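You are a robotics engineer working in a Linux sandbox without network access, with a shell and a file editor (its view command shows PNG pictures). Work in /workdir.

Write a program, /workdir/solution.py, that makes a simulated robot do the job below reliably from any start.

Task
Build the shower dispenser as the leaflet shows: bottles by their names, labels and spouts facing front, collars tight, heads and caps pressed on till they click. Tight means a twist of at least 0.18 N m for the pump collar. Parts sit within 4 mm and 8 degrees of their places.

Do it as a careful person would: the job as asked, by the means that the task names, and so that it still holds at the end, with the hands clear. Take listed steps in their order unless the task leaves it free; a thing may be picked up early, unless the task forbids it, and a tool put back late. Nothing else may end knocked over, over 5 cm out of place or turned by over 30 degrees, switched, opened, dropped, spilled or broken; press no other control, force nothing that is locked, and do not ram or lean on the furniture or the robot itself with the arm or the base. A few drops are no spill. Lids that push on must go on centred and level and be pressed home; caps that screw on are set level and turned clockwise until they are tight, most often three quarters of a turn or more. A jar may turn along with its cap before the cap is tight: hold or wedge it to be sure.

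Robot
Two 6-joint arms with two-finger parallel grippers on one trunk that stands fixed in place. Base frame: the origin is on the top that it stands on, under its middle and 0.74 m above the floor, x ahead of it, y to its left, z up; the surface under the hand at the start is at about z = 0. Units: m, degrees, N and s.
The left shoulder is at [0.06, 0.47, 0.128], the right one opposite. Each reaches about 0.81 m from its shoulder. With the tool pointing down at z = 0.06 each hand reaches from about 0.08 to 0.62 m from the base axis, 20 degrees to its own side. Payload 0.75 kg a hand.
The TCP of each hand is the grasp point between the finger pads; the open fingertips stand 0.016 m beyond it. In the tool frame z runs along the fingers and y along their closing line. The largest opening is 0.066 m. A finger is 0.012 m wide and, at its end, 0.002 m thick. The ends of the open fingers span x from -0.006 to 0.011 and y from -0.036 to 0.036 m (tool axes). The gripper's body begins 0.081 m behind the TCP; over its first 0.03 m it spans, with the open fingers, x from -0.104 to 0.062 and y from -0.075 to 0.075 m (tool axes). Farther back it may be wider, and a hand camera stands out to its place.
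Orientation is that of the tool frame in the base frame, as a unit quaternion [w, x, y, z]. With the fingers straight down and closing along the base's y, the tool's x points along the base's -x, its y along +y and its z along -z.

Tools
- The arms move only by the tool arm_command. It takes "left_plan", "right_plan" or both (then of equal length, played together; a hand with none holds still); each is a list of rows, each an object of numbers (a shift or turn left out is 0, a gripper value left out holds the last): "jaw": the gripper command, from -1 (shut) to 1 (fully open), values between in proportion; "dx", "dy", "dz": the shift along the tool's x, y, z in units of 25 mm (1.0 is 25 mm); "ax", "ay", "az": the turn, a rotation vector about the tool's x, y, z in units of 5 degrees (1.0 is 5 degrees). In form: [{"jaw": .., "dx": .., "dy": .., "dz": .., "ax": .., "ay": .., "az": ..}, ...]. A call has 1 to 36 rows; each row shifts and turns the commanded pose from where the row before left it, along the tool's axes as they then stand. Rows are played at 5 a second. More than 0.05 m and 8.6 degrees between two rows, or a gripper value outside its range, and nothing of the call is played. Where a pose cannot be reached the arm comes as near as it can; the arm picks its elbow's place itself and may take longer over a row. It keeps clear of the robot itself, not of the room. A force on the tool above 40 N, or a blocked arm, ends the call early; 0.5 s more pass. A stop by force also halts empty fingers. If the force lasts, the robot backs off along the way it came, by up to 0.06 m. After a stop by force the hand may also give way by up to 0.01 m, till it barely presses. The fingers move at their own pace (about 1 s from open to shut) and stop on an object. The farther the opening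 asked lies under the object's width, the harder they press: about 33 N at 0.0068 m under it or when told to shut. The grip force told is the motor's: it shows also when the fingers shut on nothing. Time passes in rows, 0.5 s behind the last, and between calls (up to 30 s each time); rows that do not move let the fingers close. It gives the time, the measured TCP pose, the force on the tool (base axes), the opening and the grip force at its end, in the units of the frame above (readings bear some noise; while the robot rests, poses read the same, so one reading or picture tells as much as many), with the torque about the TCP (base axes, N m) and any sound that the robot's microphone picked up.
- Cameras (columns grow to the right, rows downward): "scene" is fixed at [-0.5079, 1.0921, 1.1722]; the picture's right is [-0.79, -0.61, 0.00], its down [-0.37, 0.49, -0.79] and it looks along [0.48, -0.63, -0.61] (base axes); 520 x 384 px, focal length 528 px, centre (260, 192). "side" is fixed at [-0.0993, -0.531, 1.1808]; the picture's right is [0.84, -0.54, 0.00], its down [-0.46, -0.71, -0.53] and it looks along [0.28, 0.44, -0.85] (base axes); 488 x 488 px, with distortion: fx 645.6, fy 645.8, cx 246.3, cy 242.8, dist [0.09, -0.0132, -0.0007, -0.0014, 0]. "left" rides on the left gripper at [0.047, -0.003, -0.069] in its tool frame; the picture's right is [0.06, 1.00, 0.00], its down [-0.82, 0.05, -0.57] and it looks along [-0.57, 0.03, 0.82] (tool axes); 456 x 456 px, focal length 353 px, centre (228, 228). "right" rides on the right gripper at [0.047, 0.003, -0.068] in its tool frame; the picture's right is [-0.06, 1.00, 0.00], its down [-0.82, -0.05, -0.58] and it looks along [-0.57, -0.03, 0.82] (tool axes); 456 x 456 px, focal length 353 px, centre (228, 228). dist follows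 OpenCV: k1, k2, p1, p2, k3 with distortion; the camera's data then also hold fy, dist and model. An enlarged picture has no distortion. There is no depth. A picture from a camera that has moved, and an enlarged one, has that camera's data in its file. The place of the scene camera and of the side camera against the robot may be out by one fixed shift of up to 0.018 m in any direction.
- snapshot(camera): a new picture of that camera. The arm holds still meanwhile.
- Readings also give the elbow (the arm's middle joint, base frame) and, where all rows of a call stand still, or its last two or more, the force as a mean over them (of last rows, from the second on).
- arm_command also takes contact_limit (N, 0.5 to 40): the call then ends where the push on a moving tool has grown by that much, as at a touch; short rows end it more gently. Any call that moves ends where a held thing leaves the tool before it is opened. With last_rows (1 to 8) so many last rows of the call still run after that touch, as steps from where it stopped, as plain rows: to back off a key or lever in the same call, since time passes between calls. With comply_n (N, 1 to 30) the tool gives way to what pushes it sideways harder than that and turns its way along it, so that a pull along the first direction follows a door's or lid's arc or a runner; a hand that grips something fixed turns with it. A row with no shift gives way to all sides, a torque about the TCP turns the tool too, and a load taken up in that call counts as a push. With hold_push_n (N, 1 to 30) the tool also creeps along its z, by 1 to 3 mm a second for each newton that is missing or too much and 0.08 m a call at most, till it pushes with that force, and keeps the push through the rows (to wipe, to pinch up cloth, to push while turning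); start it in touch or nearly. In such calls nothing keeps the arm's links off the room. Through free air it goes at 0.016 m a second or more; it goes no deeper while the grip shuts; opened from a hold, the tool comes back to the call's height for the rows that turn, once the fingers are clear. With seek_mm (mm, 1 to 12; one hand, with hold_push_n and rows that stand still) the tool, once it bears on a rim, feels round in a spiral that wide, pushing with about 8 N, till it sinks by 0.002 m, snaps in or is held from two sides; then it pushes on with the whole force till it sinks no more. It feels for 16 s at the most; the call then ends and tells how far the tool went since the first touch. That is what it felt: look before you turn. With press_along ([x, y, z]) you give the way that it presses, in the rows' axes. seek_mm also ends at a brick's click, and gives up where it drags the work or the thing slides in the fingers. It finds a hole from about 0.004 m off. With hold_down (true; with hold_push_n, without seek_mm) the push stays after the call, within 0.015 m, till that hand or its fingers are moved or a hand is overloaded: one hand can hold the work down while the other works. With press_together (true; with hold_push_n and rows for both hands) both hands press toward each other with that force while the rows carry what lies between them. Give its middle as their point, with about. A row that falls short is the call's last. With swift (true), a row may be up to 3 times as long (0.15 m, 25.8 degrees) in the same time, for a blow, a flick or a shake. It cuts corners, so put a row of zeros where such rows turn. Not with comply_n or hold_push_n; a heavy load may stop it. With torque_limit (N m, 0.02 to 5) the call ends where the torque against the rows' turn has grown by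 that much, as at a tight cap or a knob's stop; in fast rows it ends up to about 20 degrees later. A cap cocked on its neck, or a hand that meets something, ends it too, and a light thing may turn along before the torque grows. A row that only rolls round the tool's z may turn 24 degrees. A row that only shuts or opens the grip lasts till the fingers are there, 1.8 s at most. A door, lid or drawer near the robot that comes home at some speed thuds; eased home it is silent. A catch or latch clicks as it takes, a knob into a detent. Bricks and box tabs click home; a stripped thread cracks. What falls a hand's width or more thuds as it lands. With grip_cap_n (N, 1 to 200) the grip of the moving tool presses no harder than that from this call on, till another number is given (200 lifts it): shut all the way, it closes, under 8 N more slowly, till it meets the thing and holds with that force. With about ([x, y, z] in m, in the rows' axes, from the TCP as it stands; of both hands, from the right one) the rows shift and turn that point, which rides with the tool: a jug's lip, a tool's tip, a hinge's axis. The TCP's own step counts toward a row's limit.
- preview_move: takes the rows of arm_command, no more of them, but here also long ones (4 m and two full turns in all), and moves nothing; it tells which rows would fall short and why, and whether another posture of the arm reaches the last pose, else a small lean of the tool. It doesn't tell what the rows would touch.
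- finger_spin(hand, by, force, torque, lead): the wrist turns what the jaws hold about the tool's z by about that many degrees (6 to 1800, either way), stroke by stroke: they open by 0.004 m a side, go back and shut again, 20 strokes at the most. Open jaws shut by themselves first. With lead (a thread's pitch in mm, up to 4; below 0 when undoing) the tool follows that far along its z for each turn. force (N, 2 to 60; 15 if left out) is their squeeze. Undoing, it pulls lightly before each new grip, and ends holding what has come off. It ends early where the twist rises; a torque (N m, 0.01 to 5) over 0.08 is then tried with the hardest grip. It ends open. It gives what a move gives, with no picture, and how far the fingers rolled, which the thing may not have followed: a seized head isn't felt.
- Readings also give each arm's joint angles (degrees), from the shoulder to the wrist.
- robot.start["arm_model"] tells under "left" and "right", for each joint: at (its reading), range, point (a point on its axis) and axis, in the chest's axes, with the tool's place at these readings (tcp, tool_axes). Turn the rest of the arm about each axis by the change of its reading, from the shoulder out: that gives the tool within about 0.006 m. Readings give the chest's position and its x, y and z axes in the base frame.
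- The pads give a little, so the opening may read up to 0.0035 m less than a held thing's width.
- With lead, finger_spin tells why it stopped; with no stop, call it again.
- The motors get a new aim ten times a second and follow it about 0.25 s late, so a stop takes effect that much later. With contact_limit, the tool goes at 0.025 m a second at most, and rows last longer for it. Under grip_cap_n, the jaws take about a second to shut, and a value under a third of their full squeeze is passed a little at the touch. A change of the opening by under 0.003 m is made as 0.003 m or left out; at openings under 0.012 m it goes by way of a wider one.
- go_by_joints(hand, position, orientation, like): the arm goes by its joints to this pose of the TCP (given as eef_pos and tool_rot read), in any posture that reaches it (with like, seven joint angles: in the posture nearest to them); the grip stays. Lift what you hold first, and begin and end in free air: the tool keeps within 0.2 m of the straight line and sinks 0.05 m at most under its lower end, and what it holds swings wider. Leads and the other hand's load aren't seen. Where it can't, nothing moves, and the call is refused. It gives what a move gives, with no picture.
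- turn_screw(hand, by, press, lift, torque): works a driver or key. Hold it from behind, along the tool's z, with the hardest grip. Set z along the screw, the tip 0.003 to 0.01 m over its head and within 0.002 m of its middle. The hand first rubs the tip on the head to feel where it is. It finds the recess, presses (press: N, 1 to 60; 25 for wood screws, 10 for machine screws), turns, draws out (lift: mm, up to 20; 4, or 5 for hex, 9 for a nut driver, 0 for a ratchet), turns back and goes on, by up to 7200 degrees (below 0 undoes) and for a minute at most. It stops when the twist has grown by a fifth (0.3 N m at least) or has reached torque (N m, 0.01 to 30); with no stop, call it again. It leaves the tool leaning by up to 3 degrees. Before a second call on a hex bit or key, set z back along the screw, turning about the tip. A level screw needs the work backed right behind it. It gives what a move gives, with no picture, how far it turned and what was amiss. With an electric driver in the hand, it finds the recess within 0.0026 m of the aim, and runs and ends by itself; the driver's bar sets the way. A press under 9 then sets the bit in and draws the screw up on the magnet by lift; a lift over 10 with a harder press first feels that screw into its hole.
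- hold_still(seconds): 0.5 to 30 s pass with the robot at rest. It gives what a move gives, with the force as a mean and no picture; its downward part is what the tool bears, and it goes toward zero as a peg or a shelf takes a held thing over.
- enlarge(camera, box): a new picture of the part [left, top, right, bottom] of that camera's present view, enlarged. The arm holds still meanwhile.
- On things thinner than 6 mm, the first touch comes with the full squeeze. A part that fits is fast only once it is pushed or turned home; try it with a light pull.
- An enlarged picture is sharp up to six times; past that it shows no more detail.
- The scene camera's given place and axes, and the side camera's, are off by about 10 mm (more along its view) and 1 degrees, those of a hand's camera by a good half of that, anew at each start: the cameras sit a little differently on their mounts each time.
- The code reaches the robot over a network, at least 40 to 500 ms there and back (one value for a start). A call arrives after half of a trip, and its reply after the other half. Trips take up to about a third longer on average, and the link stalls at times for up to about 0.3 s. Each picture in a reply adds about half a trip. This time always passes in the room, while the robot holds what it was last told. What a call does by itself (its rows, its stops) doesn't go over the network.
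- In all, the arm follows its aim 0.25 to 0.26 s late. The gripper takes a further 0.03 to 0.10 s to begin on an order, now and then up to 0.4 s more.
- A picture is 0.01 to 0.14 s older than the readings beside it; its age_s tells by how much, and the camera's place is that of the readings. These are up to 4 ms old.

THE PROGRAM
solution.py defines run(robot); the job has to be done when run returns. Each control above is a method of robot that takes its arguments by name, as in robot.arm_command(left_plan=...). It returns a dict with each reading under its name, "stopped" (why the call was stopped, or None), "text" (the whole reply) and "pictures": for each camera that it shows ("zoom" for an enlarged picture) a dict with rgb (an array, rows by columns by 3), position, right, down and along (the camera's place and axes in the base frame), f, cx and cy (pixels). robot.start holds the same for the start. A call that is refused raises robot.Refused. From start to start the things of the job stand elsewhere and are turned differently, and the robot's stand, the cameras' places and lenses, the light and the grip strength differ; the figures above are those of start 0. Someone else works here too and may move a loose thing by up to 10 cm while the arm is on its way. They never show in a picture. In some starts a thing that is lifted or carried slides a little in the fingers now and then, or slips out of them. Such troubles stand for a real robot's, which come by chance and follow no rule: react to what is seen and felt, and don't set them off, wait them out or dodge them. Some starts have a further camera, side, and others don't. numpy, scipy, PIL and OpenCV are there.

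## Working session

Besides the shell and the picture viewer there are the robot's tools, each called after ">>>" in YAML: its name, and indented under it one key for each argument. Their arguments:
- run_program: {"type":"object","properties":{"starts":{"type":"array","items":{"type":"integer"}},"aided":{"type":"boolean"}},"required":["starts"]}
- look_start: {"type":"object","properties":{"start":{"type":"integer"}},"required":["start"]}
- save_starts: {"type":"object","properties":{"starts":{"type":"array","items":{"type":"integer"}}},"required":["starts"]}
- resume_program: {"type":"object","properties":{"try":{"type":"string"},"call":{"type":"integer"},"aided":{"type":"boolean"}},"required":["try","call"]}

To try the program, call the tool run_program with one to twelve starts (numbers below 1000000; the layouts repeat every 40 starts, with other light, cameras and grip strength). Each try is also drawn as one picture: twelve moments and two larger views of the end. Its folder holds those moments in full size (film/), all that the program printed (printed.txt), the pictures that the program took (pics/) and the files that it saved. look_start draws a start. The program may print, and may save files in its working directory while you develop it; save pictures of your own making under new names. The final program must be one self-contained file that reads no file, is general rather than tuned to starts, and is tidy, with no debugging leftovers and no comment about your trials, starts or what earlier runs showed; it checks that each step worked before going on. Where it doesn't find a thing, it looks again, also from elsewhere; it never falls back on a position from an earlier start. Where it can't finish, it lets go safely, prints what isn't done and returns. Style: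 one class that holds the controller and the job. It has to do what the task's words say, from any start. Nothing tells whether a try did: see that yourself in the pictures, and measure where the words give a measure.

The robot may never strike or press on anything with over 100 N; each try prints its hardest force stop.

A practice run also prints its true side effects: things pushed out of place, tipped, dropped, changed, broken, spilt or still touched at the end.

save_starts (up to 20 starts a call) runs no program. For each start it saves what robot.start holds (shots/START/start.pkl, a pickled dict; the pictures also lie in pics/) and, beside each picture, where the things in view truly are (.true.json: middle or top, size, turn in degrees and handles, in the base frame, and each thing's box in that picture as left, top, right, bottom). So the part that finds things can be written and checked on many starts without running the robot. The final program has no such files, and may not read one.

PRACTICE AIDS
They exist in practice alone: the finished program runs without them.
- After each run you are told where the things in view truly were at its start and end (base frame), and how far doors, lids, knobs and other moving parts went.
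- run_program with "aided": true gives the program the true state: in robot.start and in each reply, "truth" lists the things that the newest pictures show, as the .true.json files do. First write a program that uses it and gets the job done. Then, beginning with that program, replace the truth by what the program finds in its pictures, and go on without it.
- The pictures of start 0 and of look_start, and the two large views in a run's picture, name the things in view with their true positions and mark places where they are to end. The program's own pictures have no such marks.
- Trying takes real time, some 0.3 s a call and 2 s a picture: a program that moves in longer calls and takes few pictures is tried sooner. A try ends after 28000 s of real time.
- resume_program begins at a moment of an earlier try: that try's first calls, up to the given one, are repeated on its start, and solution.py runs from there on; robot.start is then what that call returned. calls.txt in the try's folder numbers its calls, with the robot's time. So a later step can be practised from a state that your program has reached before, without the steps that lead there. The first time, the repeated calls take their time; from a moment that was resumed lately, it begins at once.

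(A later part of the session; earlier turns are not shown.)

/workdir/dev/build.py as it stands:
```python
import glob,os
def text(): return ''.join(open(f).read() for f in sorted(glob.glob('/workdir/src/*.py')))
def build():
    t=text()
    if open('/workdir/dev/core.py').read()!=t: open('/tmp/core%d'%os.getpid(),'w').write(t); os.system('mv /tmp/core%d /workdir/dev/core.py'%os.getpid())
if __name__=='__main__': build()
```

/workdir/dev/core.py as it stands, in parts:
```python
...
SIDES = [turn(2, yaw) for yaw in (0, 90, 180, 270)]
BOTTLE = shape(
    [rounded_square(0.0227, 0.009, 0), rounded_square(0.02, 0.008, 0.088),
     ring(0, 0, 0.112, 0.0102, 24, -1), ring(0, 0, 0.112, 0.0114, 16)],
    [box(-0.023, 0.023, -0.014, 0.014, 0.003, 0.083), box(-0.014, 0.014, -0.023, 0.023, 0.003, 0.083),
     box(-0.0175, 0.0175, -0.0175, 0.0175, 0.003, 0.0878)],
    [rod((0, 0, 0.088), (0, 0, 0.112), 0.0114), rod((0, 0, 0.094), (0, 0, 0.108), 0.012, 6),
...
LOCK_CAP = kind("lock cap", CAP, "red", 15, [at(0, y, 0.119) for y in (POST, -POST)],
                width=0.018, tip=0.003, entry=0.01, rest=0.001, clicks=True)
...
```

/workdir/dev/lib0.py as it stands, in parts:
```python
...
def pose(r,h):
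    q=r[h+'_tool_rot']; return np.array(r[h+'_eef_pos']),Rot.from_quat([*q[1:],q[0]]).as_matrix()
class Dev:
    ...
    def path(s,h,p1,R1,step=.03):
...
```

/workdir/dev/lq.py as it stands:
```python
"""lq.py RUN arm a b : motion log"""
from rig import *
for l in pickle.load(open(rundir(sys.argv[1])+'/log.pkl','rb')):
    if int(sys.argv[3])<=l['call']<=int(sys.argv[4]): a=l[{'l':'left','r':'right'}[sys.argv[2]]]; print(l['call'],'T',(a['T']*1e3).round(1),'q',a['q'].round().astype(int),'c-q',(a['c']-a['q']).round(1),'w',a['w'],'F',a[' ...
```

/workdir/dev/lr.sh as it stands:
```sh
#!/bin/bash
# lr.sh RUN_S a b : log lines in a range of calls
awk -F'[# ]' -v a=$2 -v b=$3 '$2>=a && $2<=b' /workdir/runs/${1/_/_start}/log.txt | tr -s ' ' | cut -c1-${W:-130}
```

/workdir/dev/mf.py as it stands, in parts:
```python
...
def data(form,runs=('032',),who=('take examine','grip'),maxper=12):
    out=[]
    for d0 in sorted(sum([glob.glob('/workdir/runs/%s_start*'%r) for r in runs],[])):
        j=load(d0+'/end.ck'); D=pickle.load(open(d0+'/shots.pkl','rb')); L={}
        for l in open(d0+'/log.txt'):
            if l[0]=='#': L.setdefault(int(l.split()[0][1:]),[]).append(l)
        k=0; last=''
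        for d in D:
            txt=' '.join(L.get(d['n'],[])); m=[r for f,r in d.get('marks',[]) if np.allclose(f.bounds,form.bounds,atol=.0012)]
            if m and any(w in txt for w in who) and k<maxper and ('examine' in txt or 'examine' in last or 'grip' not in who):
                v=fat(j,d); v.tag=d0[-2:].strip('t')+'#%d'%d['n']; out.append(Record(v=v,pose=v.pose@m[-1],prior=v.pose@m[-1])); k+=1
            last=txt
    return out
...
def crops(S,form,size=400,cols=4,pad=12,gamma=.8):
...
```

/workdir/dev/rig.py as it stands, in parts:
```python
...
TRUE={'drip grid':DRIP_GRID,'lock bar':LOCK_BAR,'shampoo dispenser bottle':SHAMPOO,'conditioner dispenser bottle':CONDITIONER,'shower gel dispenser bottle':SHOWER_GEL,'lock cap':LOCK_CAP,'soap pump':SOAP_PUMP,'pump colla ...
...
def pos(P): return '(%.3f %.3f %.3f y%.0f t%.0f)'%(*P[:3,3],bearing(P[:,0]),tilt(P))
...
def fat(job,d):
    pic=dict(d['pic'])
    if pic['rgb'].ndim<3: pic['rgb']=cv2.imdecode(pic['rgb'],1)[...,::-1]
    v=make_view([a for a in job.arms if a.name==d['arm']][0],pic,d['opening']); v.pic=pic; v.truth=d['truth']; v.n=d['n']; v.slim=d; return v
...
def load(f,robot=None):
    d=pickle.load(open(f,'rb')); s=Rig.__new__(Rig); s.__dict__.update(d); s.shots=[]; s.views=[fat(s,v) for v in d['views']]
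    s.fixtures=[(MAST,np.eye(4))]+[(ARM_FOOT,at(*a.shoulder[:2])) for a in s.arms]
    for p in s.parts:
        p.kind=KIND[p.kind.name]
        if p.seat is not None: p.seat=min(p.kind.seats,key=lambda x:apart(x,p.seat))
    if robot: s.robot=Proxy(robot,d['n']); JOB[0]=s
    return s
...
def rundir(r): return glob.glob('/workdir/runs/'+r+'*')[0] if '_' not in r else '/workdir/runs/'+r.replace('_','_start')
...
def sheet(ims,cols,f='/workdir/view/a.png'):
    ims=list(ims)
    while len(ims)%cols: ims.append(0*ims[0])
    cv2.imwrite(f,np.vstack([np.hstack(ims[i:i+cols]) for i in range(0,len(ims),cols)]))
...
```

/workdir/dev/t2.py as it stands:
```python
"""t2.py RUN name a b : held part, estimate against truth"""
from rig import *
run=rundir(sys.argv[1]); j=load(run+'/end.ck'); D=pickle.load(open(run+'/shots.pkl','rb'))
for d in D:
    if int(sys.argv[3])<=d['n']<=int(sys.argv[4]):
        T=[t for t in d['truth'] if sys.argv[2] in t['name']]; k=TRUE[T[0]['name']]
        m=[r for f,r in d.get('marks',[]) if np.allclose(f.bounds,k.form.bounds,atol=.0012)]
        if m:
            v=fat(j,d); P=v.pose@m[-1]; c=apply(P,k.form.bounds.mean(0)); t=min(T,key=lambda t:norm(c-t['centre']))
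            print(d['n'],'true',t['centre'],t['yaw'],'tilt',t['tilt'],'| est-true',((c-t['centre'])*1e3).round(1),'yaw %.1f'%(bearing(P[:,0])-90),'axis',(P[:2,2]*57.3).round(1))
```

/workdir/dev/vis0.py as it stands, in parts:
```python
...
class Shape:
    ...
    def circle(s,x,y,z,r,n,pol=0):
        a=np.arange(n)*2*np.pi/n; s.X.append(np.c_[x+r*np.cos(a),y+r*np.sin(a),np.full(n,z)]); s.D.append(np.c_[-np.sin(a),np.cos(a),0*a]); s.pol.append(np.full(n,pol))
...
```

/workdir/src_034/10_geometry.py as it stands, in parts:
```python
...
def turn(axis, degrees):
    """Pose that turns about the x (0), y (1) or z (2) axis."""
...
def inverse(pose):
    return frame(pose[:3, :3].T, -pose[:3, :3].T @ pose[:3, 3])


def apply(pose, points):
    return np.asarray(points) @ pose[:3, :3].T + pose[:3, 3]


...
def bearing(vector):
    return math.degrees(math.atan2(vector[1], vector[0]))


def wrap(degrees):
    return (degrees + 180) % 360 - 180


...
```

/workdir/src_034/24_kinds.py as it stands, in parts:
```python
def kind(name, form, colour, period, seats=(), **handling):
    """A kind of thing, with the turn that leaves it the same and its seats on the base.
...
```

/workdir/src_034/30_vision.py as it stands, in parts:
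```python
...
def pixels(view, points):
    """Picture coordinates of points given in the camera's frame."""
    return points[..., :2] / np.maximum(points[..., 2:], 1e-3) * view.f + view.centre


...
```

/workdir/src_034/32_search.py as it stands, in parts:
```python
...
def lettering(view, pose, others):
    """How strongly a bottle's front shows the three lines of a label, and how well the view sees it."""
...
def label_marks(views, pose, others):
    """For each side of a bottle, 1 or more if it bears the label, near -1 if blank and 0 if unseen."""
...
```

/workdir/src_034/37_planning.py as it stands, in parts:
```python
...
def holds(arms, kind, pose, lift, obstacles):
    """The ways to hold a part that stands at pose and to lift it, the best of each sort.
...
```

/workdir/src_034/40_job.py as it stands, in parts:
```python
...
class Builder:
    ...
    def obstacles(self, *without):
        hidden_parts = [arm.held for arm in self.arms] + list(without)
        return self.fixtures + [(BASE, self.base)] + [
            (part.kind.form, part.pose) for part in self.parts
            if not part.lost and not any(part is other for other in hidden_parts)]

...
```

View /workdir/view/a.png

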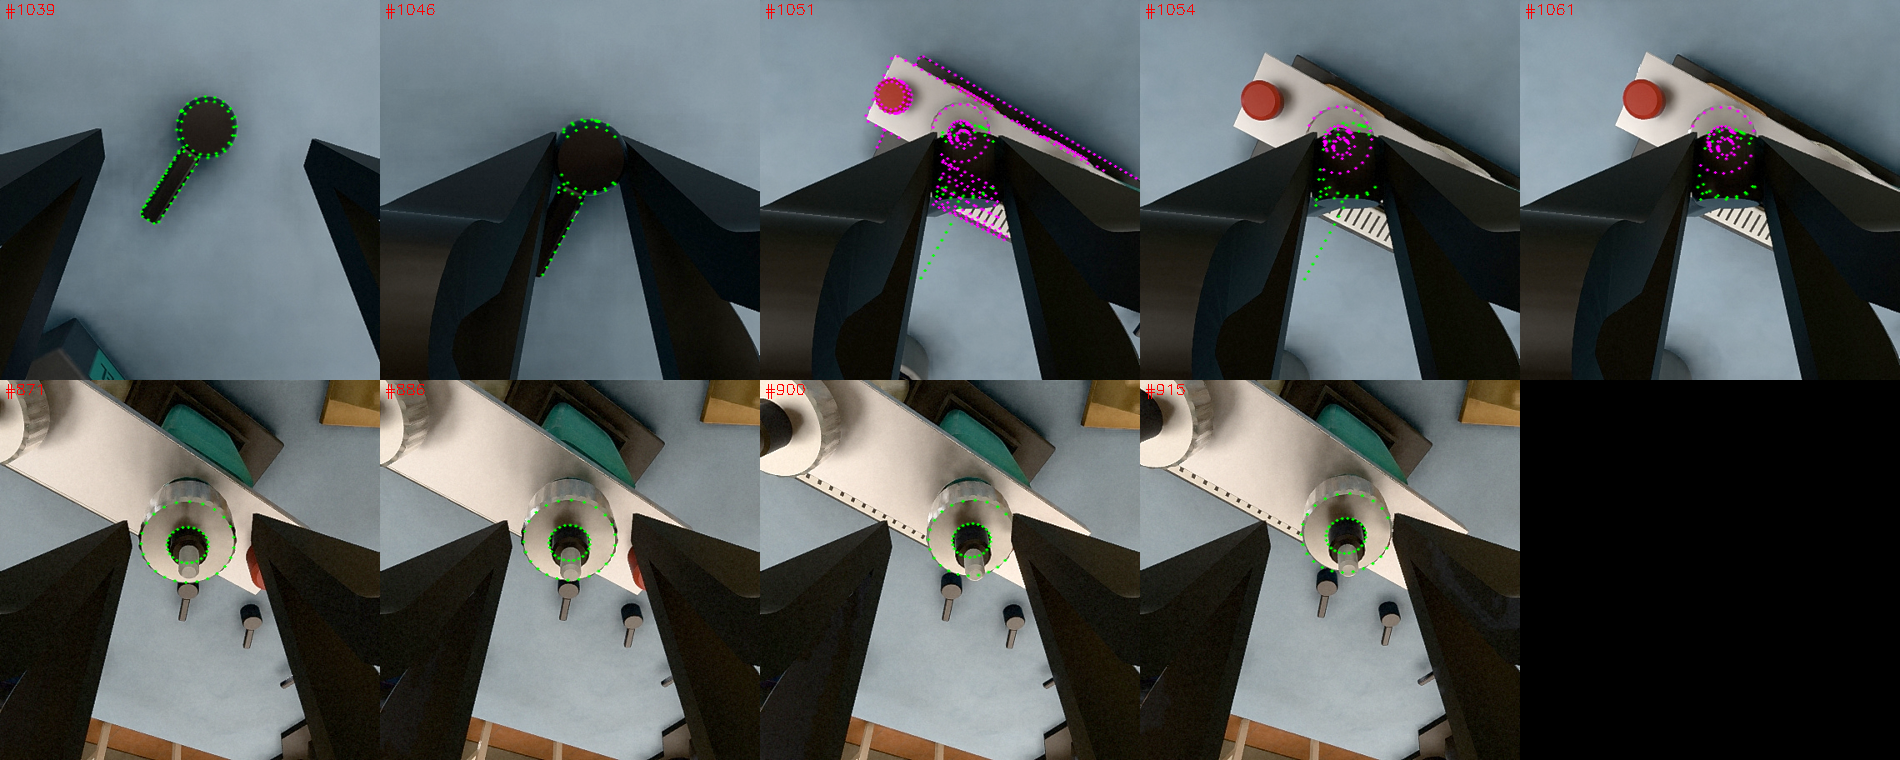

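```bash
cd /workdir/dev && python3 lq.py 034_5 r 879 899; cat ../src/32_search.py; ./lr.sh 034_2 60 80; ./lr.sh 034_2 148 160; ./lr.sh 034_2 222 240
```

```text
879 T [300.5 -21.3 147.6] q [ 62  32  59   1  89 135] c-q [-0.1 -0.9  0.3  0.1 -0.3  0.1] w 0.0307 F [2.4, 4.6, 5.6]
880 T [300.3 -22.  148.4] q [ 62  32  59   1  89 135] c-q [ 0.  -0.6 -0.   0.  -0.2 -0. ] w 0.0307 F [-4.6, -8.8, 0.5]
881 T [301.3 -22.3 148.3] q [ 62  32  58   1  89 135] c-q [ 0.  -0.7  0.1  0.4 -0.3 -0. ] w 0.0409 F [1.4, 2.1, 1.0]
882 T [300.8 -22.2 165.2] q [ 62  32  55   1  93 135] c-q [-0.  -0.6  0.2  0.1 -0.5 -0.1] w 0.0409 F [-2.4, -3.4, 0.3]
883 T [300.9 -22.2 165.1] q [ 62  32  55   1  93 135] c-q [-0.  -0.6  0.2  0.1 -0.5 -0.1] w 0.0409 F [-0.8, -2.7, -0.5]
884 T [300.6 -21.7 160. ] q [ 62  32  57   1  91 -88] c-q [ -0.1  -2.8   0.9   0.1  -1.  -66.8] w 0.0409 F [6.9, 12.2, 1.8]
885 T [300.7 -21.8 158.4] q [  62   32   57    1   91 -155] c-q [-0.1 -2.8  0.5  0.1 -0.6 -0.2] w 0.0409 F [2.2, 5.6, -1.0]
887 T [301.4 -21.6 148.5] q [  62   32   59    1   88 -155] c-q [-0.  -2.7  0.6  0.1 -0.6 -0. ] w 0.0409 F [5.6, 12.3, 2.7]
888 T [301.9 -21.9 148.6] q [  62   32   59    1   88 -155] c-q [-0.  -2.6  0.4  0.2 -0.5 -0.2] w 0.0317 F [5.3, 10.9, 1.9]
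889 T [301.9 -21.9 148.6] q [  62   32   59    1   88 -154] c-q [-0.  -2.6  0.4  0.2 -0.5  0.3] w 0.0317 F [5.9, 11.9, 2.4]
890 T [300.8 -22.9 148.7] q [ 62  31  60   1  88 -81] c-q [ 0.  -2.1 -0.3  0.  -0.2  0.1] w 0.0317 F [5.3, 9.5, -0.2]
891 T [299.8 -22.9 149. ] q [ 62  31  60   1  88 -10] c-q [-0.1 -2.3  0.1 -0.  -0.7  0.3] w 0.0317 F [2.2, 3.9, -0.3]
892 T [303.  -26.3 146.8] q [62 31 60  0 88 63] c-q [ 0.3 -2.4 -0.   0.4 -1.   0.3] w 0.031 F [-1.6, -6.4, -4.6]
893 T [304.3 -27.  148. ] q [ 62  31  60   0  89 135] c-q [ 0.3 -2.3  0.3  0.7 -1.3  0.1] w 0.031 F [2.3, -3.4, 0.5]
894 T [304.6 -28.1 146.7] q [ 62  31  60   0  89 135] c-q [ 0.1 -2.7  0.3  0.1 -0.6 -0.1] w 0.031 F [4.2, 6.9, -3.6]
895 T [304.  -28.6 148.1] q [ 62  31  60   0  89 135] c-q [ 0.  -2.6  0.4  0.  -0.9 -0.2] w 0.0409 F [0.2, 0.2, -4.3]
896 T [303.8 -28.6 162.2] q [ 62  31  58   0  91 135] c-q [-0.1 -2.4 -0.   0.1 -0.4  0. ] w 0.0409 F [0.3, 0.4, -4.0]
897 T [303.8 -28.5 162.7] q [ 62  31  58   0  91 135] c-q [-0.1 -2.5  0.1  0.1 -0.6  0. ] w 0.0409 F [0.3, 1.1, -4.0]
898 T [302.2 -21.6 163.7] q [ 62  31  57   1  91 -83] c-q [  0.2  -0.3   0.6   0.2  -1.1 -71.5] w 0.0409 F [1.3, 1.2, 1.9]
899 T [301.5 -20.2 162.4] q [  62   31   57    1   90 -155] c-q [ 0.1 -0.5  0.6  0.  -0.9 -0.1] w 0.0409 F [-3.6, -6.4, -2.3]


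# --------------------------------------------------------------- searching

TABLE = np.array([[-0.04, -0.58], [0.66, 0.7]])
CELL = 0.0025


def filled(mask, growth=1):
    """A mask without holes; a patch is made convex if it grows less than so many times by that."""
    mask = cv2.morphologyEx(mask.astype(np.uint8), cv2.MORPH_OPEN, np.ones((2, 2), np.uint8))
    for patch in cv2.findContours(mask, cv2.RETR_EXTERNAL, cv2.CHAIN_APPROX_SIMPLE)[0]:
        hull = cv2.convexHull(patch)
        cv2.fillPoly(mask, [hull if cv2.contourArea(hull) < growth * cv2.contourArea(patch) else patch], 1)
    return mask


def colour_mask(view, colour):
    if view.colours is None:
        red, green, blue = np.moveaxis(np.log((view.rgb + 5) / (table_colour(view) + 5)), 2, 0)
        view.colours = {
            "pale": filled((red - blue > 0.18) & (red - blue < 0.8) & (green > -0.35)),
            "amber": filled((green - blue > 0.45) & (red - green > 0.25) & (red > -0.7), 2),
            "teal": filled(red - green < -0.4, 2),
            "red": (red - green > 0.55) & (green - blue < 0.8 * (red - green)),
            "black": (green < -0.6) & (abs(red - green) < 0.6) & (green - blue < 0.45)}
    return np.float32(view.colours[colour] * view.free)


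def plane(xs, ys, z):
    return np.float32(np.dstack([*np.meshgrid(xs, ys, indexing="ij"), np.full((len(xs), len(ys)), z)]))


def evidence(views, colour, points):
    """For each point of a map, the share of the views in which it has a colour."""
    coloured, seen = 0, 0.1
    for view in views:
        local = apply(np.float32(inverse(view.pose)), points)
        where, weight = pixels(view, local), 0.1 / (local**2).sum(-1)
        coloured += weight * sample(colour_mask(view, colour), where)
        seen += weight * sample(np.float32(view.free), where)
    return coloured / seen


def spot(views, kind, stance, region):
    """Poses in a region at which a thing would match the colours seen, the likeliest first."""
    xs, ys = (np.arange(low, high, CELL) for low, high in region.T)
    corners = apply(stance, list(itertools.product(*kind.form.bounds.T)))
    top, radius = corners[:, 2].max(), norm(corners[:, :2], axis=1).max() + 0.012
    span = CELL * np.arange(-int(radius / CELL), int(radius / CELL) + 1)
    turns = [turn(2, yaw) @ stance for yaw in np.arange(*kind.yaws, math.degrees(0.008 / radius))]
    levels = [0.8 * top] if top < 0.03 else [0.005, 0.7 * top] if top < 0.2 else [0.002]
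    scores = np.zeros((len(turns), len(xs), len(ys)), np.float32)
    for z in levels:
        above = evidence(views, kind.colour, plane(xs, ys, z))
        for score, pose in zip(scores, turns):
            gap = distance(kind.form, apply(inverse(pose), plane(span, span, z)).reshape(-1, 3))
            inside, around = gap < 0.0005, (gap > 0.002) & (gap < 0.012)
            pattern = inside / max(inside.sum(), 1) - around / around.sum()
            score += cv2.filter2D(above, -1, pattern.reshape(len(span), -1) / len(levels),
                                  borderType=cv2.BORDER_CONSTANT)
    best = scores.max(0)
    return [at(xs[i], ys[j]) @ turns[scores[:, i, j].argmax()]
            for i, j in peaks(best, 11)[:40] if best[i, j] > 0.15]


def filling(form, step=0.004):
    """Points spread through a shape's solids."""
    step = max(step, np.prod(np.ptp(form.bounds, axis=0)) ** (1 / 3) / 10)
    points = np.array(list(itertools.product(*[np.arange(low + step / 2, high, step)
                                               for low, high in form.bounds.T])))
    return points[distance(form, points) < 0]


def best_views(views, form, pose, others, count):
    """The views that show most of a shape, and largest."""
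    def worth(view):
        shown = len(visible_edges(view, form, pose, others).points)
        return shown**2 / norm(view.pose[:3, 3] - pose[:3, 3])
    return sorted(views, key=worth, reverse=True)[:count]


def contrast(view, kind, pose, others):
    """By how much a thing's colour is commoner within its silhouette than around it."""
    corners = apply(inverse(view.pose) @ pose, list(itertools.product(*kind.form.bounds.T)))
    depth, where = corners[:, 2].mean(), pixels(view, corners)
    rim = 0.008 * view.f / max(depth, 0.02)
    window = np.clip([where.min(0) - rim, where.max(0) + rim], 0, view.free.shape[::-1])
    where = np.dstack(np.meshgrid(*np.linspace(*window, 50).T))
    rays = np.c_[((where - view.centre) / view.f).reshape(-1, 2), np.ones(2500)]

    def hits(form, place, length, margin):
        into = inverse(place) @ view.pose
        return hidden(form, into[:3, 3], apply(into, rays * length), margin)

    free = sample(view.free, where, cv2.INTER_NEAREST).ravel() > 0
    whole = hits(kind.form, pose, 2, -0.0005)
    inside, around = whole & free, hits(kind.form, pose, 2, 0.007) & ~hits(kind.form, pose, 2, 0.002) & free
    for form, place in others:
        inside &= ~hits(form, place, 0.9 * depth, 0)
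        around &= ~hits(form, place, 2, 0.002)
    coloured = sample(colour_mask(view, kind.colour), where).ravel()
    return (coloured @ inside / max(inside.sum(), 0.3 * whole.sum(), 1)
            - (coloured @ around + 2) / (around.sum() + 8))


def overhang(view, kind, pose, others):
    """How far the colour of a long part lies along its length from where a pose has it."""
    (_, low, _), (half, high, top) = kind.form.bounds
    if high - low < 0.1:
        return 0.0
    shifts, ys = np.arange(-0.11, 0.11, 0.002), np.arange(low - 0.11, high + 0.11, 0.002)
    eye, points = view.pose[:3, 3], apply(pose, plane([-0.8 * half, 0.8 * half], ys, top).reshape(-1, 3))
    where = pixels(view, apply(inverse(view.pose), points))[None]
    votes = ((2 * sample(colour_mask(view, kind.colour), where) - 1) * sample(view.free, where))[0]
    for form, place in others:
        votes *= ~hidden(form, apply(inverse(place), eye), apply(inverse(place), 2 * points - eye), 0.003)
    votes = votes.reshape(2, -1).mean(0)
    return max(shifts, key=lambda shift: votes[(ys > low + shift) & (ys < high + shift)].sum() - 50 * abs(shift))


def examine(view, kind, pose, others, slack=0.003):
    """Fit a thing that lies near a pose, and tell from edges and colour how sure it is."""
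    swing = 0 if kind.period < 90 and tilt(pose) % 180 < 1 else min(slack / abs(kind.form.bounds[:, :2]).max(), 0.15)
    found = refit(view, kind.form, pose, (slack, slack, 0.0012, 0.3, 0.3, math.degrees(swing)), others)
    found.cover = contrast(view, kind, found.pose, others) if kind.colour else found.quality + 0.25
    found.sure = max(found.cover, 0) * min(found.quality + 0.4, 1)
    return found


def room_around(form, pose, others):
    points = apply(pose, filling(form))
    return clearances(others, [np.c_[points, np.zeros(len(points))]])[0]


def find(views, kind, others, count=1, region=TABLE):
    """The poses of up to so many things of a kind, where no other known thing stands."""
    found = []
    for stance in kind.stances:
        places = (pose for pose in spot(views, kind, stance, region)
                  if room_around(kind.form, pose, others) > -0.002)
        for pose in itertools.islice(places, count + 5):
            if sum(match.sure > 0.8 for match in found) < count:
                found.append(max((examine(view, kind, pose, others)
                                  for view in best_views(views, kind.form, pose, others, 2)),
                                 key=lambda match: match.sure))
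    poses = []
    for match in sorted(found, key=lambda match: -match.sure):
        if match.sure > 0.55 and room_around(kind.form, match.pose, [(kind.form, p) for p in poses]) > 0:
            poses.append(match.pose)
    return poses[:count]


def lettering(view, pose, others):
    """How strongly a bottle's front shows the three lines of a label, and how well the view sees it."""
    heights = np.linspace(0.024, 0.067, 30)
    patch = apply(pose, plane(heights, np.linspace(-0.008, 0.008, 9), -0.0232)[..., ::-1])
    eye, where = view.pose[:3, 3], pixels(view, apply(inverse(view.pose), patch))
    sight = eye - patch.mean((0, 1))
    facing = -pose[:3, 0] @ sight / norm(sight)
    if facing < 0.17 or not sample(view.free, where, cv2.INTER_NEAREST).all() or any(
            hidden(form, apply(inverse(place), eye), apply(inverse(place), patch.reshape(-1, 3)), 0.004).any()
            for form, place in others):
        return 0.0, 0.0
    profile = np.log(sample(view.rgb, where).mean((1, 2)) + 5)
    profile -= np.polyval(np.polyfit(heights, profile, 3), heights)
    return 2 * abs(np.mean(profile * np.exp(2j * np.pi * heights / 0.0148))), facing / norm(sight) ** 2


def label_marks(views, pose, others):
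    """For each side of a bottle, 1 or more if it bears the label, near -1 if blank and 0 if unseen."""
    marks = []
    for side in SIDES:
        strength, worth = np.transpose([lettering(view, pose @ side, others) for view in views])
        weights = worth.clip(0, 6) ** 2 * (worth > 1.2)
        marks.append(np.average(strength, weights=weights) / 0.016 - 1 if weights.any() else 0)
    return np.array(marks)
#68 base (0.297 0.050 0.000 y0 t0) [0.4 1.2 0.7 1.2 0.7 0.7 0.6 1.6 3.1 2.5] [1. 0.7 0.3 0.7 0.8 0.3 0.6 0.4 1.5 1. ]
#70 stock eaflet(0.546 0.037 0.002 y4 t28) p rack(0.447 -0.136 -0.000 y12 t0) pump(0.458 -0.185 0.011 y12 t0) pump(0.447 -0.136 0.
#70 INSTALL drip grid 0.00 t149
#72 plan left 180 0 0.38 [-26 -17 151 -2 44 -67] 
#75 still_there examine [ 1.4 -0.4 0.3 -0.1 0.1 0. ] q0.73 n111 c1.00
#77 still_there examine [ 0.6 -0.2 -0.6 0. 0. -0. ] q0.92 n114 c0.98
#152 sight_dispenser fit [ 0.2 -0.6 -0.4 0.1 0. -0.3] q0.87 n107 
#152 sits refit [-0.2 1.1 1.8 0.2 0. 0.6] q0.57 n135 
#152 INSTALL conditioner bottle 0.00 t284
#154 plan left 180 0 0.01 [ -1 10 107 -2 61 -87] 
#157 still_there examine [ 0.7 -0.2 0.9 -0. 0. 2. ] q0.58 n164 c0.98
#159 still_there examine [ 0.3 -0. -0.3 0. -0.1 -0.2] q0.55 n156 c0.98
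#226 sight_dispenser fit [ 0.5 -0.1 0.5 0. -0. 0.2] q0.66 n522 
#226 sits refit [ 0.4 1. 2.4 0.4 -0.1 -0.4] q0.48 n148 
#237 INSTALL conditioner bottle 0.00 t442
#239 plan left 0 -20 3.03 [-53 36 64 -18 91 -52] 
```

```bash
cd /workdir/dev && cat > t3.py <<'E'
from rig import *
j=load(rundir('034_11')+'/end.ck')
for p in j.parts:
    if p.kind is LOCK_CAP:
        print(pos(p.pose))
        H=holds(j.arms,p.kind,p.pose,.04,j.obstacles(p))
        for s,h in H.items(): print(s,h.heading,'%.2f'%h.cost,h.q.round())
print(pos(j.base))
import json
for s in range(40):
    f=glob.glob('/workdir/shots/%d/**/*scene*.true.json'%s,recursive=True)
    T={}
    for g in glob.glob('/workdir/shots/%d/**/*.true.json'%s,recursive=True):
        d=json.load(open(g)); d=d if isinstance(d,list) else d.get('things',d)
        for t in d: T[(t['name'],tuple(t.get('centre',t.get('top',(9,9)))))]=t
    near=sorted((round(norm(k[1][:2]),3),k[0][-8:],k[1][:2]) for k in T)[:2]
    print(s,len(T),[n for n in near if n[0]<.13],end=' | ')
E
python3 t3.py; grep stock ../runs/034_start2/log.txt
```

```text
(0.063 -0.100 -0.000 y0 t0)
('right', 0, -40) 120 2.18 [112.  15. 127. -60.  48. -58.]
('right', 0, -30) 135 1.36 [105.   9. 130. -51.  35. -84.]
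('right', 0, 30) 60 1.34 [  75.   12.  124.   41.   45. -110.]
('right', 0, 40) 300 2.17 [111.  14. 126. -60.  48. 121.]
('left', 0, 0) 240 0.52 [-89.  52.  45.  -3.  82. -56.]
('right', 0, 0) 240 0.02 [ 90.  14. 114.  -2.  51. 117.]
('left', 0, 30) 120 2.64 [-79.  43.  68. -35.  62.  88.]
('right', 0, -20) 135 0.64 [ 100.    9.  125.  -30.   37. -108.]
('right', 0, 10) 345 0.16 [ 92.  10. 121.  -7.  39.  17.]
('left', 0, 10) 180 0.30 [-89.  43.  63.  -3.  64.   4.]
('left', 0, 20) 105 0.74 [-82.  49.  55. -23.  75.  91.]
('right', 0, 20) 105 0.56 [  81.   19.  108.   18.   62. -129.]
('right', 0, -10) 210 0.28 [ 87.  10. 122.   6.  40. 138.]
(0.083 0.016 -0.000 y-0 t0)
(0.200 -0.048 0.000 y0 t0)
0 16 [] | 1 16 [(np.float64(0.129), 'lock cap', (0.11, -0.068))] | 2 16 [(np.float64(0.117), 'lock cap', (0.087, 0.078))] | 3 16 [] | 4 16 [(np.float64(0.097), 'ump head', (0.091, 0.034))] | 5 16 [] | 6 16 [] | 7 16 [(np.float64(0.098), 'lock cap', (0.097, -0.014))] | 8 16 [] | 9 16 [] | 10 16 [(np.float64(0.113), 'lock cap', (0.11, -0.026))] | 11 16 [(np.float64(0.084), 'lock cap', (0.083, 0.014))] | 12 16 [(np.float64(0.122), 'lock cap', (0.096, -0.075))] | 13 16 [] | 14 16 [(np.float64(0.119), 'lock cap', (0.115, -0.03))] | 15 16 [(np.float64(0.11), 'lock cap', (0.11, -0.005))] | 16 16 [(np.float64(0.118), 'lock cap', (0.107, 0.049)), (np.float64(0.119), 'ump head', (0.091, -0.076))] | 17 16 [(np.float64(0.114), 'lock cap', (0.105, 0.045)), (np.float64(0.12), 'lock cap', (0.12, 0.002))] | 18 16 [(np.float64(0.115), 'ump head', (0.046, -0.105)), (np.float64(0.119), 'lock cap', (0.091, 0.076))] | 19 16 [(np.float64(0.121), 'lock cap', (0.096, 0.073))] | 20 16 [] | 21 16 [] | 22 16 [(np.float64(0.095), 'lock cap', (0.079, -0.052))] | 23 16 [] | 24 16 [] | 25 16 [] | 26 16 [(np.float64(0.119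), 'lock cap', (0.112, 0.039))] | 27 16 [] | 28 16 [] | 29 16 [(np.float64(0.12), 'ump head', (0.09, -0.079)), (np.float64(0.123), 'lock cap', (0.123, 0.006))] | 30 16 [] | 31 16 [] | 32 16 [(np.float64(0.096), 'ump head', (0.054, -0.079)), (np.float64(0.119), 'lock cap', (0.111, -0.042))] | 33 16 [(np.float64(0.119), 'ump head', (0.098, -0.068)), (np.float64(0.127), 'lock cap', (0.124, 0.026))] | 34 16 [] | 35 16 [] | 36 16 [(np.float64(0.122), 'lock cap', (0.12, -0.021))] | 37 16 [(np.float64(0.096), 'lock cap', (0.096, 0.007))] | 38 16 [] | 39 16 [(np.float64(0.12), 'ump head', (0.086, -0.084))] | #70 stock eaflet(0.546 0.037 0.002 y4 t28) p rack(0.447 -0.136 -0.000 y12 t0) pump(0.458 -0.185 0.011 y12 t0) pump(0.447 -0.136 0.011 y12 t0) pump(0.437 -0.087 0.011 y12 t0) bottle(0.248 0.250 -0.001 y-26 t0) bottle(0.408 0.371 -0.000 y3 t0) bottle(0.443 0.456 0.000 y177 t0) ck bar(0.472 0.168 0.001 y174 t0) p grid(0.228 0.383 0.000 y132 t0) collar(0.354 -0.186 -0.000 y0 t0) collar(0.385 -0.264 -0.000 y-0 t0) collar(0.286 -0.128 -0.000 y-0 t0) p head(0.314 -0.321 -0.000 y-17 t0) p head(0.169 -0.060 -0.000 y-35 t0) p head(0.177 -0.183 -0.000 y-20 t0) ck cap(0.153 0.066 -0.000 y-0 t0) ck cap(0.085 0.078 -0.000 y-0 t0)
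```

View /workdir/runs/034_start11/film.png

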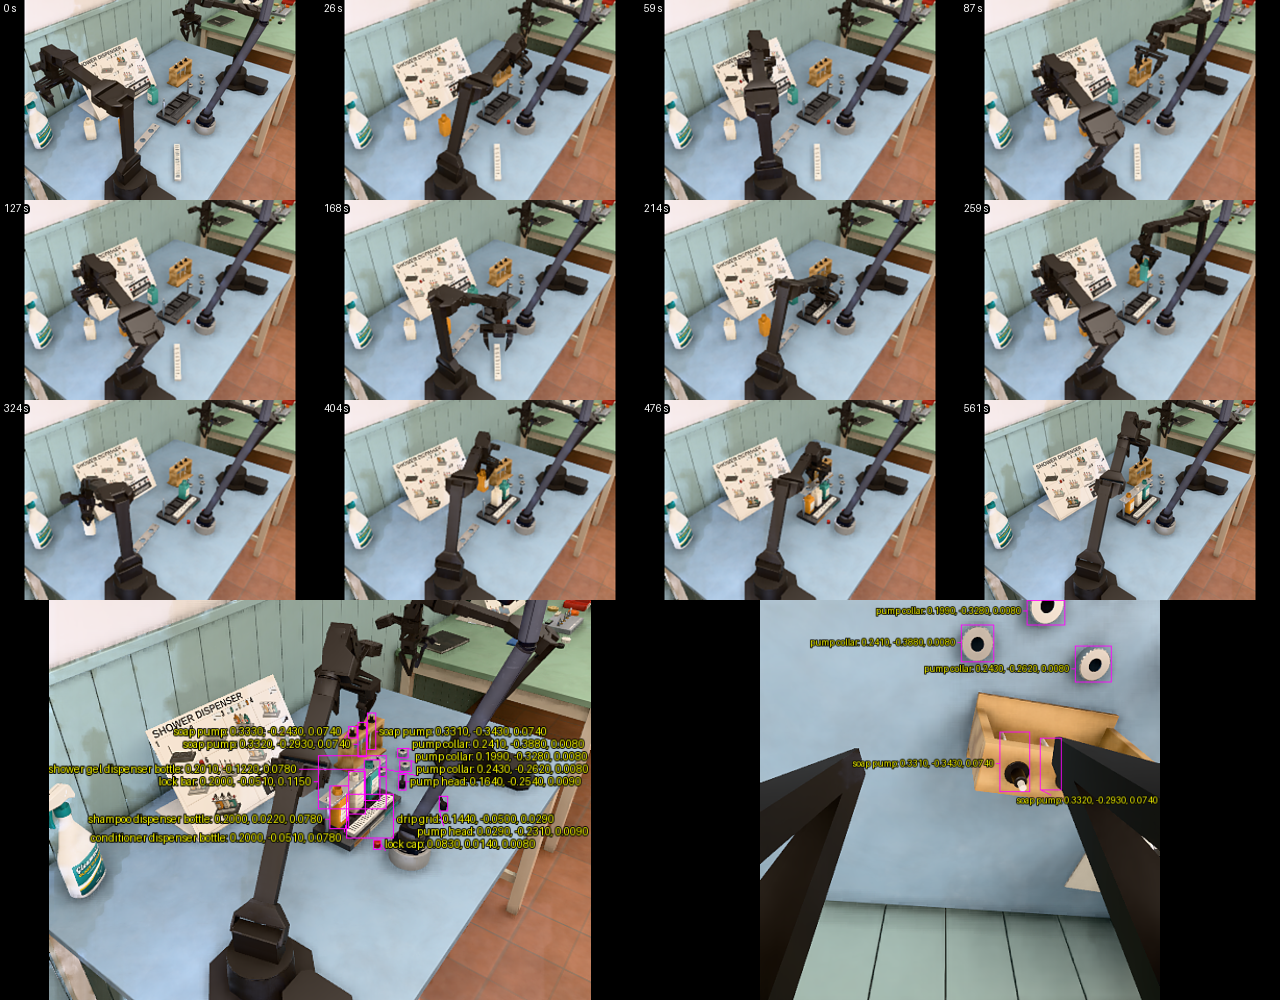

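```bash
cd /workdir/dev && cat > t4.py <<'E'
from rig import *
ims=[]
for r in sys.argv[1:]:
  for d0 in sorted(glob.glob('/workdir/runs/%s_start*'%r)):
    if not os.path.exists(d0+'/cal.ck'): continue
    j=load(d0+'/cal.ck'); cks=sorted(int(os.path.basename(f)[:-3]) for f in glob.glob(d0+'/[0-9]*.ck'))
    if not cks: continue
    k=load(d0+'/%d.ck'%cks[0]); D=pickle.load(open(d0+'/shots.pkl','rb')); V=j.views+[fat(k,d) for d in D if j.n<d['n']<=cks[0]]
    T={t['name']:t for v in V for t in v.truth}
    for p in k.parts:
        if p.kind.form is BOTTLE and not p.lost:
            t=[t for n,t in T.items() if TRUE.get(n) is p.kind][0]; e=round(wrap(t['yaw']+90-bearing(p.pose[:,0]))/90); P=p.pose@turn(2,90*e)
            m=label_marks(V,P,k.obstacles(p))
            if e or m[0]<.7 or m[1:].max()>-.3:
                print(d0[-11:],p.kind.name[:8],'WRONG'*bool(e),m.round(2),len(V)-len(j.views))
                for i,side in enumerate(SIDES):
                    if (m[i]>-.3 and m[i]!=0) if i else (m[i]<.7 and m[i]!=0):
                        L=[lettering(v,P@side,k.obstacles(p)) for v in V]; b=max(range(len(V)),key=lambda n:L[n][1]); v=V[b]
                        c=pixels(v,apply(inverse(v.pose)@P@side,(-.023,0,.045))); z=2.2; M=np.array([[z,0,110-z*c[0]],[0,z,110-z*c[1]]])
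                        im=cv2.warpAffine(np.ascontiguousarray(v.pic['rgb'][...,::-1]),M,(220,220),flags=cv2.INTER_CUBIC)
                        for q in [(-.023,y,h) for y in(-.008,.008) for h in(.024,.067)]: cv2.circle(im,tuple((M@np.r_[pixels(v,apply(inverse(v.pose)@P@side,q)),1]).astype(int).tolist()),1,(0,0,255),-1)
                        cv2.putText(im,'%s s%d %.3f w%.1f'%(d0[-2:],i,*L[b]),(2,12),0,.45,(0,0,255),1); ims.append(im)
sheet(ims,7)
E
python3 t4.py 032 034
```

```text
/032_start0 shower g  [ 0.92 -0.9  -0.79  0.  ] 1
/032_start0 shampoo   [ 0.   -0.93 -0.85 -0.81] 1
/032_start0 conditio  [ 3.73  0.   -0.97 -0.94] 1
/032_start1 shower g  [ 2.64 -0.88  0.    0.  ] 0
/032_start1 shampoo   [ 0.   -0.64 -0.9  -0.35] 0
/032_start1 conditio  [ 5.6  0.  -0.7 -0.9] 0
032_start10 shampoo   [ 3.99  0.   -0.95 -0.91] 1
032_start10 conditio  [ 0.   -0.81 -0.9  -0.93] 1
032_start11 shower g  [ 4.27 -0.86 -0.9   0.  ] 1
032_start11 conditio  [ 0.   -0.65 -0.95 -0.93] 1
/032_start2 shower g  [ 0.85 -0.86 -0.82  0.  ] 2
/032_start2 shampoo   [ 1.96 -0.83  0.   -0.88] 2
/032_start2 conditio  [ 3.42  0.   -0.43 -0.91] 2
/032_start3 shower g  [ 2.98 -0.71  0.   -0.65] 0
/032_start3 shampoo   [ 0.   -0.85 -0.74 -0.86] 0
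/032_start3 conditio  [ 6.69 -0.92  0.   -0.91] 0
/032_start4 shampoo   [ 3.84 -0.62  0.    0.  ] 0
/032_start4 conditio  [ 3.24 -0.91  0.    0.  ] 0
/032_start5 shampoo   [ 0.   -0.42 -0.76 -0.7 ] 1
/032_start5 conditio  [ 4.15 -0.9  -0.78  0.  ] 1
/032_start6 shower g  [ 1.91  0.   -0.79 -0.79] 0
/032_start6 shampoo   [ 0.   -0.54 -0.83 -0.9 ] 0
/032_start6 conditio  [ 2.72 -0.97  0.   -0.78] 0
/032_start7 shower g  [ 4.93  0.   -0.65 -0.72] 1
/032_start7 shampoo   [ 4.09 -0.77  0.   -0.85] 1
/032_start7 conditio  [ 2.65 -0.94  0.    0.  ] 1
/032_start8 shower g  [ 1.97 -0.79  0.   -0.82] 0
/032_start8 shampoo   [ 4.48  0.    0.   -0.77] 0
/032_start8 conditio  [ 0.68 -0.94  0.    0.  ] 0
/032_start9 shower g  [ 2.3  -0.89  0.   -0.34] 0
/032_start9 shampoo   [ 5.72  0.   -0.93 -0.93] 0
/032_start9 conditio  [ 3.81  0.    0.   -0.95] 0
/034_start0 shower g  [ 1.85 -0.9  -0.79  0.  ] 1
/034_start0 shampoo   [ 0.   -0.83 -0.94 -0.81] 1
/034_start0 conditio  [ 3.21  0.   -0.79 -0.94] 1
/034_start1 shower g  [ 2.56 -0.71  0.    0.  ] 0
/034_start1 shampoo   [ 0.   -0.78 -0.94 -0.33] 0
/034_start1 conditio  [ 4.71  0.   -0.82 -0.93] 0
034_start10 shampoo   [ 3.9   0.   -0.6  -0.86] 1
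034_start10 conditio  [ 0.   -0.78 -0.83 -0.78] 1
034_start11 shower g  [ 3.95 -0.81 -0.91  0.  ] 1
034_start11 conditio  [ 0.   -0.6  -0.97 -0.93] 1
/034_start2 shower g  [ 1.75 -0.85 -0.9   0.  ] 1
/034_start2 shampoo   [ 1.99 -0.82  0.   -0.82] 1
/034_start2 conditio WRONG [-0.56  0.   -0.47 -0.87] 1
/034_start3 shower g  [ 3.61 -0.7   0.   -0.84] 0
/034_start3 shampoo   [ 0.   -0.77 -0.83 -0.85] 0
/034_start3 conditio  [ 6.42 -0.85  0.   -0.94] 0
/034_start4 shampoo   [ 3.69 -0.79  0.    0.  ] 0
/034_start4 conditio  [ 3.19 -0.95  0.    0.  ] 0
/034_start5 shampoo   [ 0.   -0.85 -0.84 -0.77] 1
/034_start5 conditio  [ 3.87 -0.9  -0.82  0.  ] 1
/034_start6 shower g  [ 1.97  0.   -0.85 -0.84] 1
/034_start6 shampoo   [ 5.51 -0.68 -0.77  0.  ] 1
/034_start6 conditio  [ 3.06 -0.87  0.   -0.81] 1
/034_start7 shower g  [ 4.49  0.   -0.59 -0.78] 1
/034_start7 shampoo   [ 4.04 -0.84  0.   -0.88] 1
/034_start7 conditio  [ 2.77 -0.93  0.    0.  ] 1
/034_start8 shower g  [ 1.61 -0.79  0.   -0.92] 0
/034_start8 shampoo   [ 4.68  0.    0.   -0.76] 0
/034_start8 conditio  [ 0.91 -0.94  0.    0.  ] 0
/034_start9 shower g  [ 2.71 -0.82  0.   -0.72] 0
/034_start9 shampoo   [ 5.38  0.   -0.96 -0.87] 0
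/034_start9 conditio  [ 3.77  0.    0.   -0.97] 0
```

View /workdir/view/a.png

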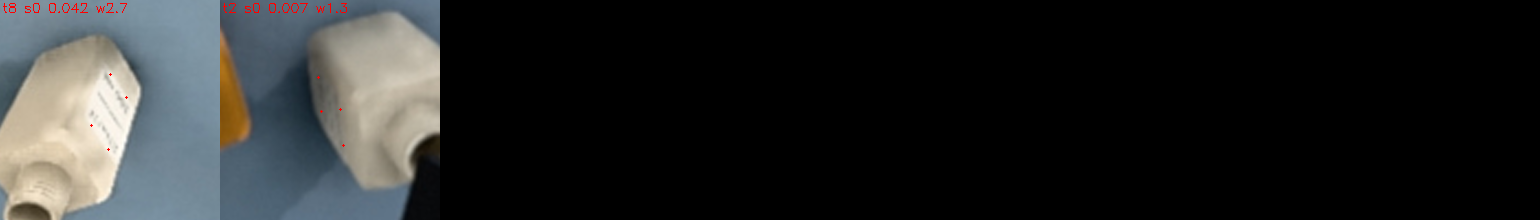

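```bash
cd /workdir
cd dev && cat m1.py; cat > m2.py <<'E'
from mf import *
W=('still_there examine','grip')
ims=[]
for form,idx in((HEAD,[1,2,7,16,25,38]),(PUMP,[0,1,2,13,26,40]),(BOTTLE,[1,2,29,32,95,101])):
    S=data(form,('034',),W,9); print(len(S)); crops([S[i%len(S)] for i in idx],form,310,6,gamma=.55); ims.append(cv2.imread('../view/a.png'))
sheet(ims,1)
E
python3 m2.py
```

```text
from mf import *
S=upright(data(BOTTLE,maxper=6),0)
def bottle(foot,footz,top,topc,topz,ri,ro,nz,thread,cr,half,sr,sz):
    f=half-cr
    return shape([rounded_square(foot,.009,footz),rounded_square(top,topc,topz),ring(0,0,nz,ri,24,0),ring(0,0,nz,ro,24)],
     [box(-0.0227, 0.0227, -0.014, 0.014, 0.003, 0.083), box(-0.014, 0.014, -0.0227, 0.0227, 0.003, 0.083),box(-0.0175, 0.0175, -0.0175, 0.0175, 0.003, topz-.0002)],
     [rod((0,0,.088),(0,0,nz),ro-.0001),rod((0,0,.094),(0,0,.108),thread,6),
      *[rod(*apply(side,[(f,f,.003),(f,f,.083)]),cr,14) for side in SIDES],
      *[rod(*apply(side,[(half-sr,-.013,sz),(half-sr,.013,sz)]),sr,12) for side in SIDES]])
F=refine(bottle,dict(foot=.023,footz=0,top=.0202,topc=.009,topz=.0884,ri=.0105,ro=.012,nz=.112,thread=.0122,cr=.009,half=.023,sr=.005,sz=.083),S)
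crops(S[::4][:12],F)
72
99
108
```

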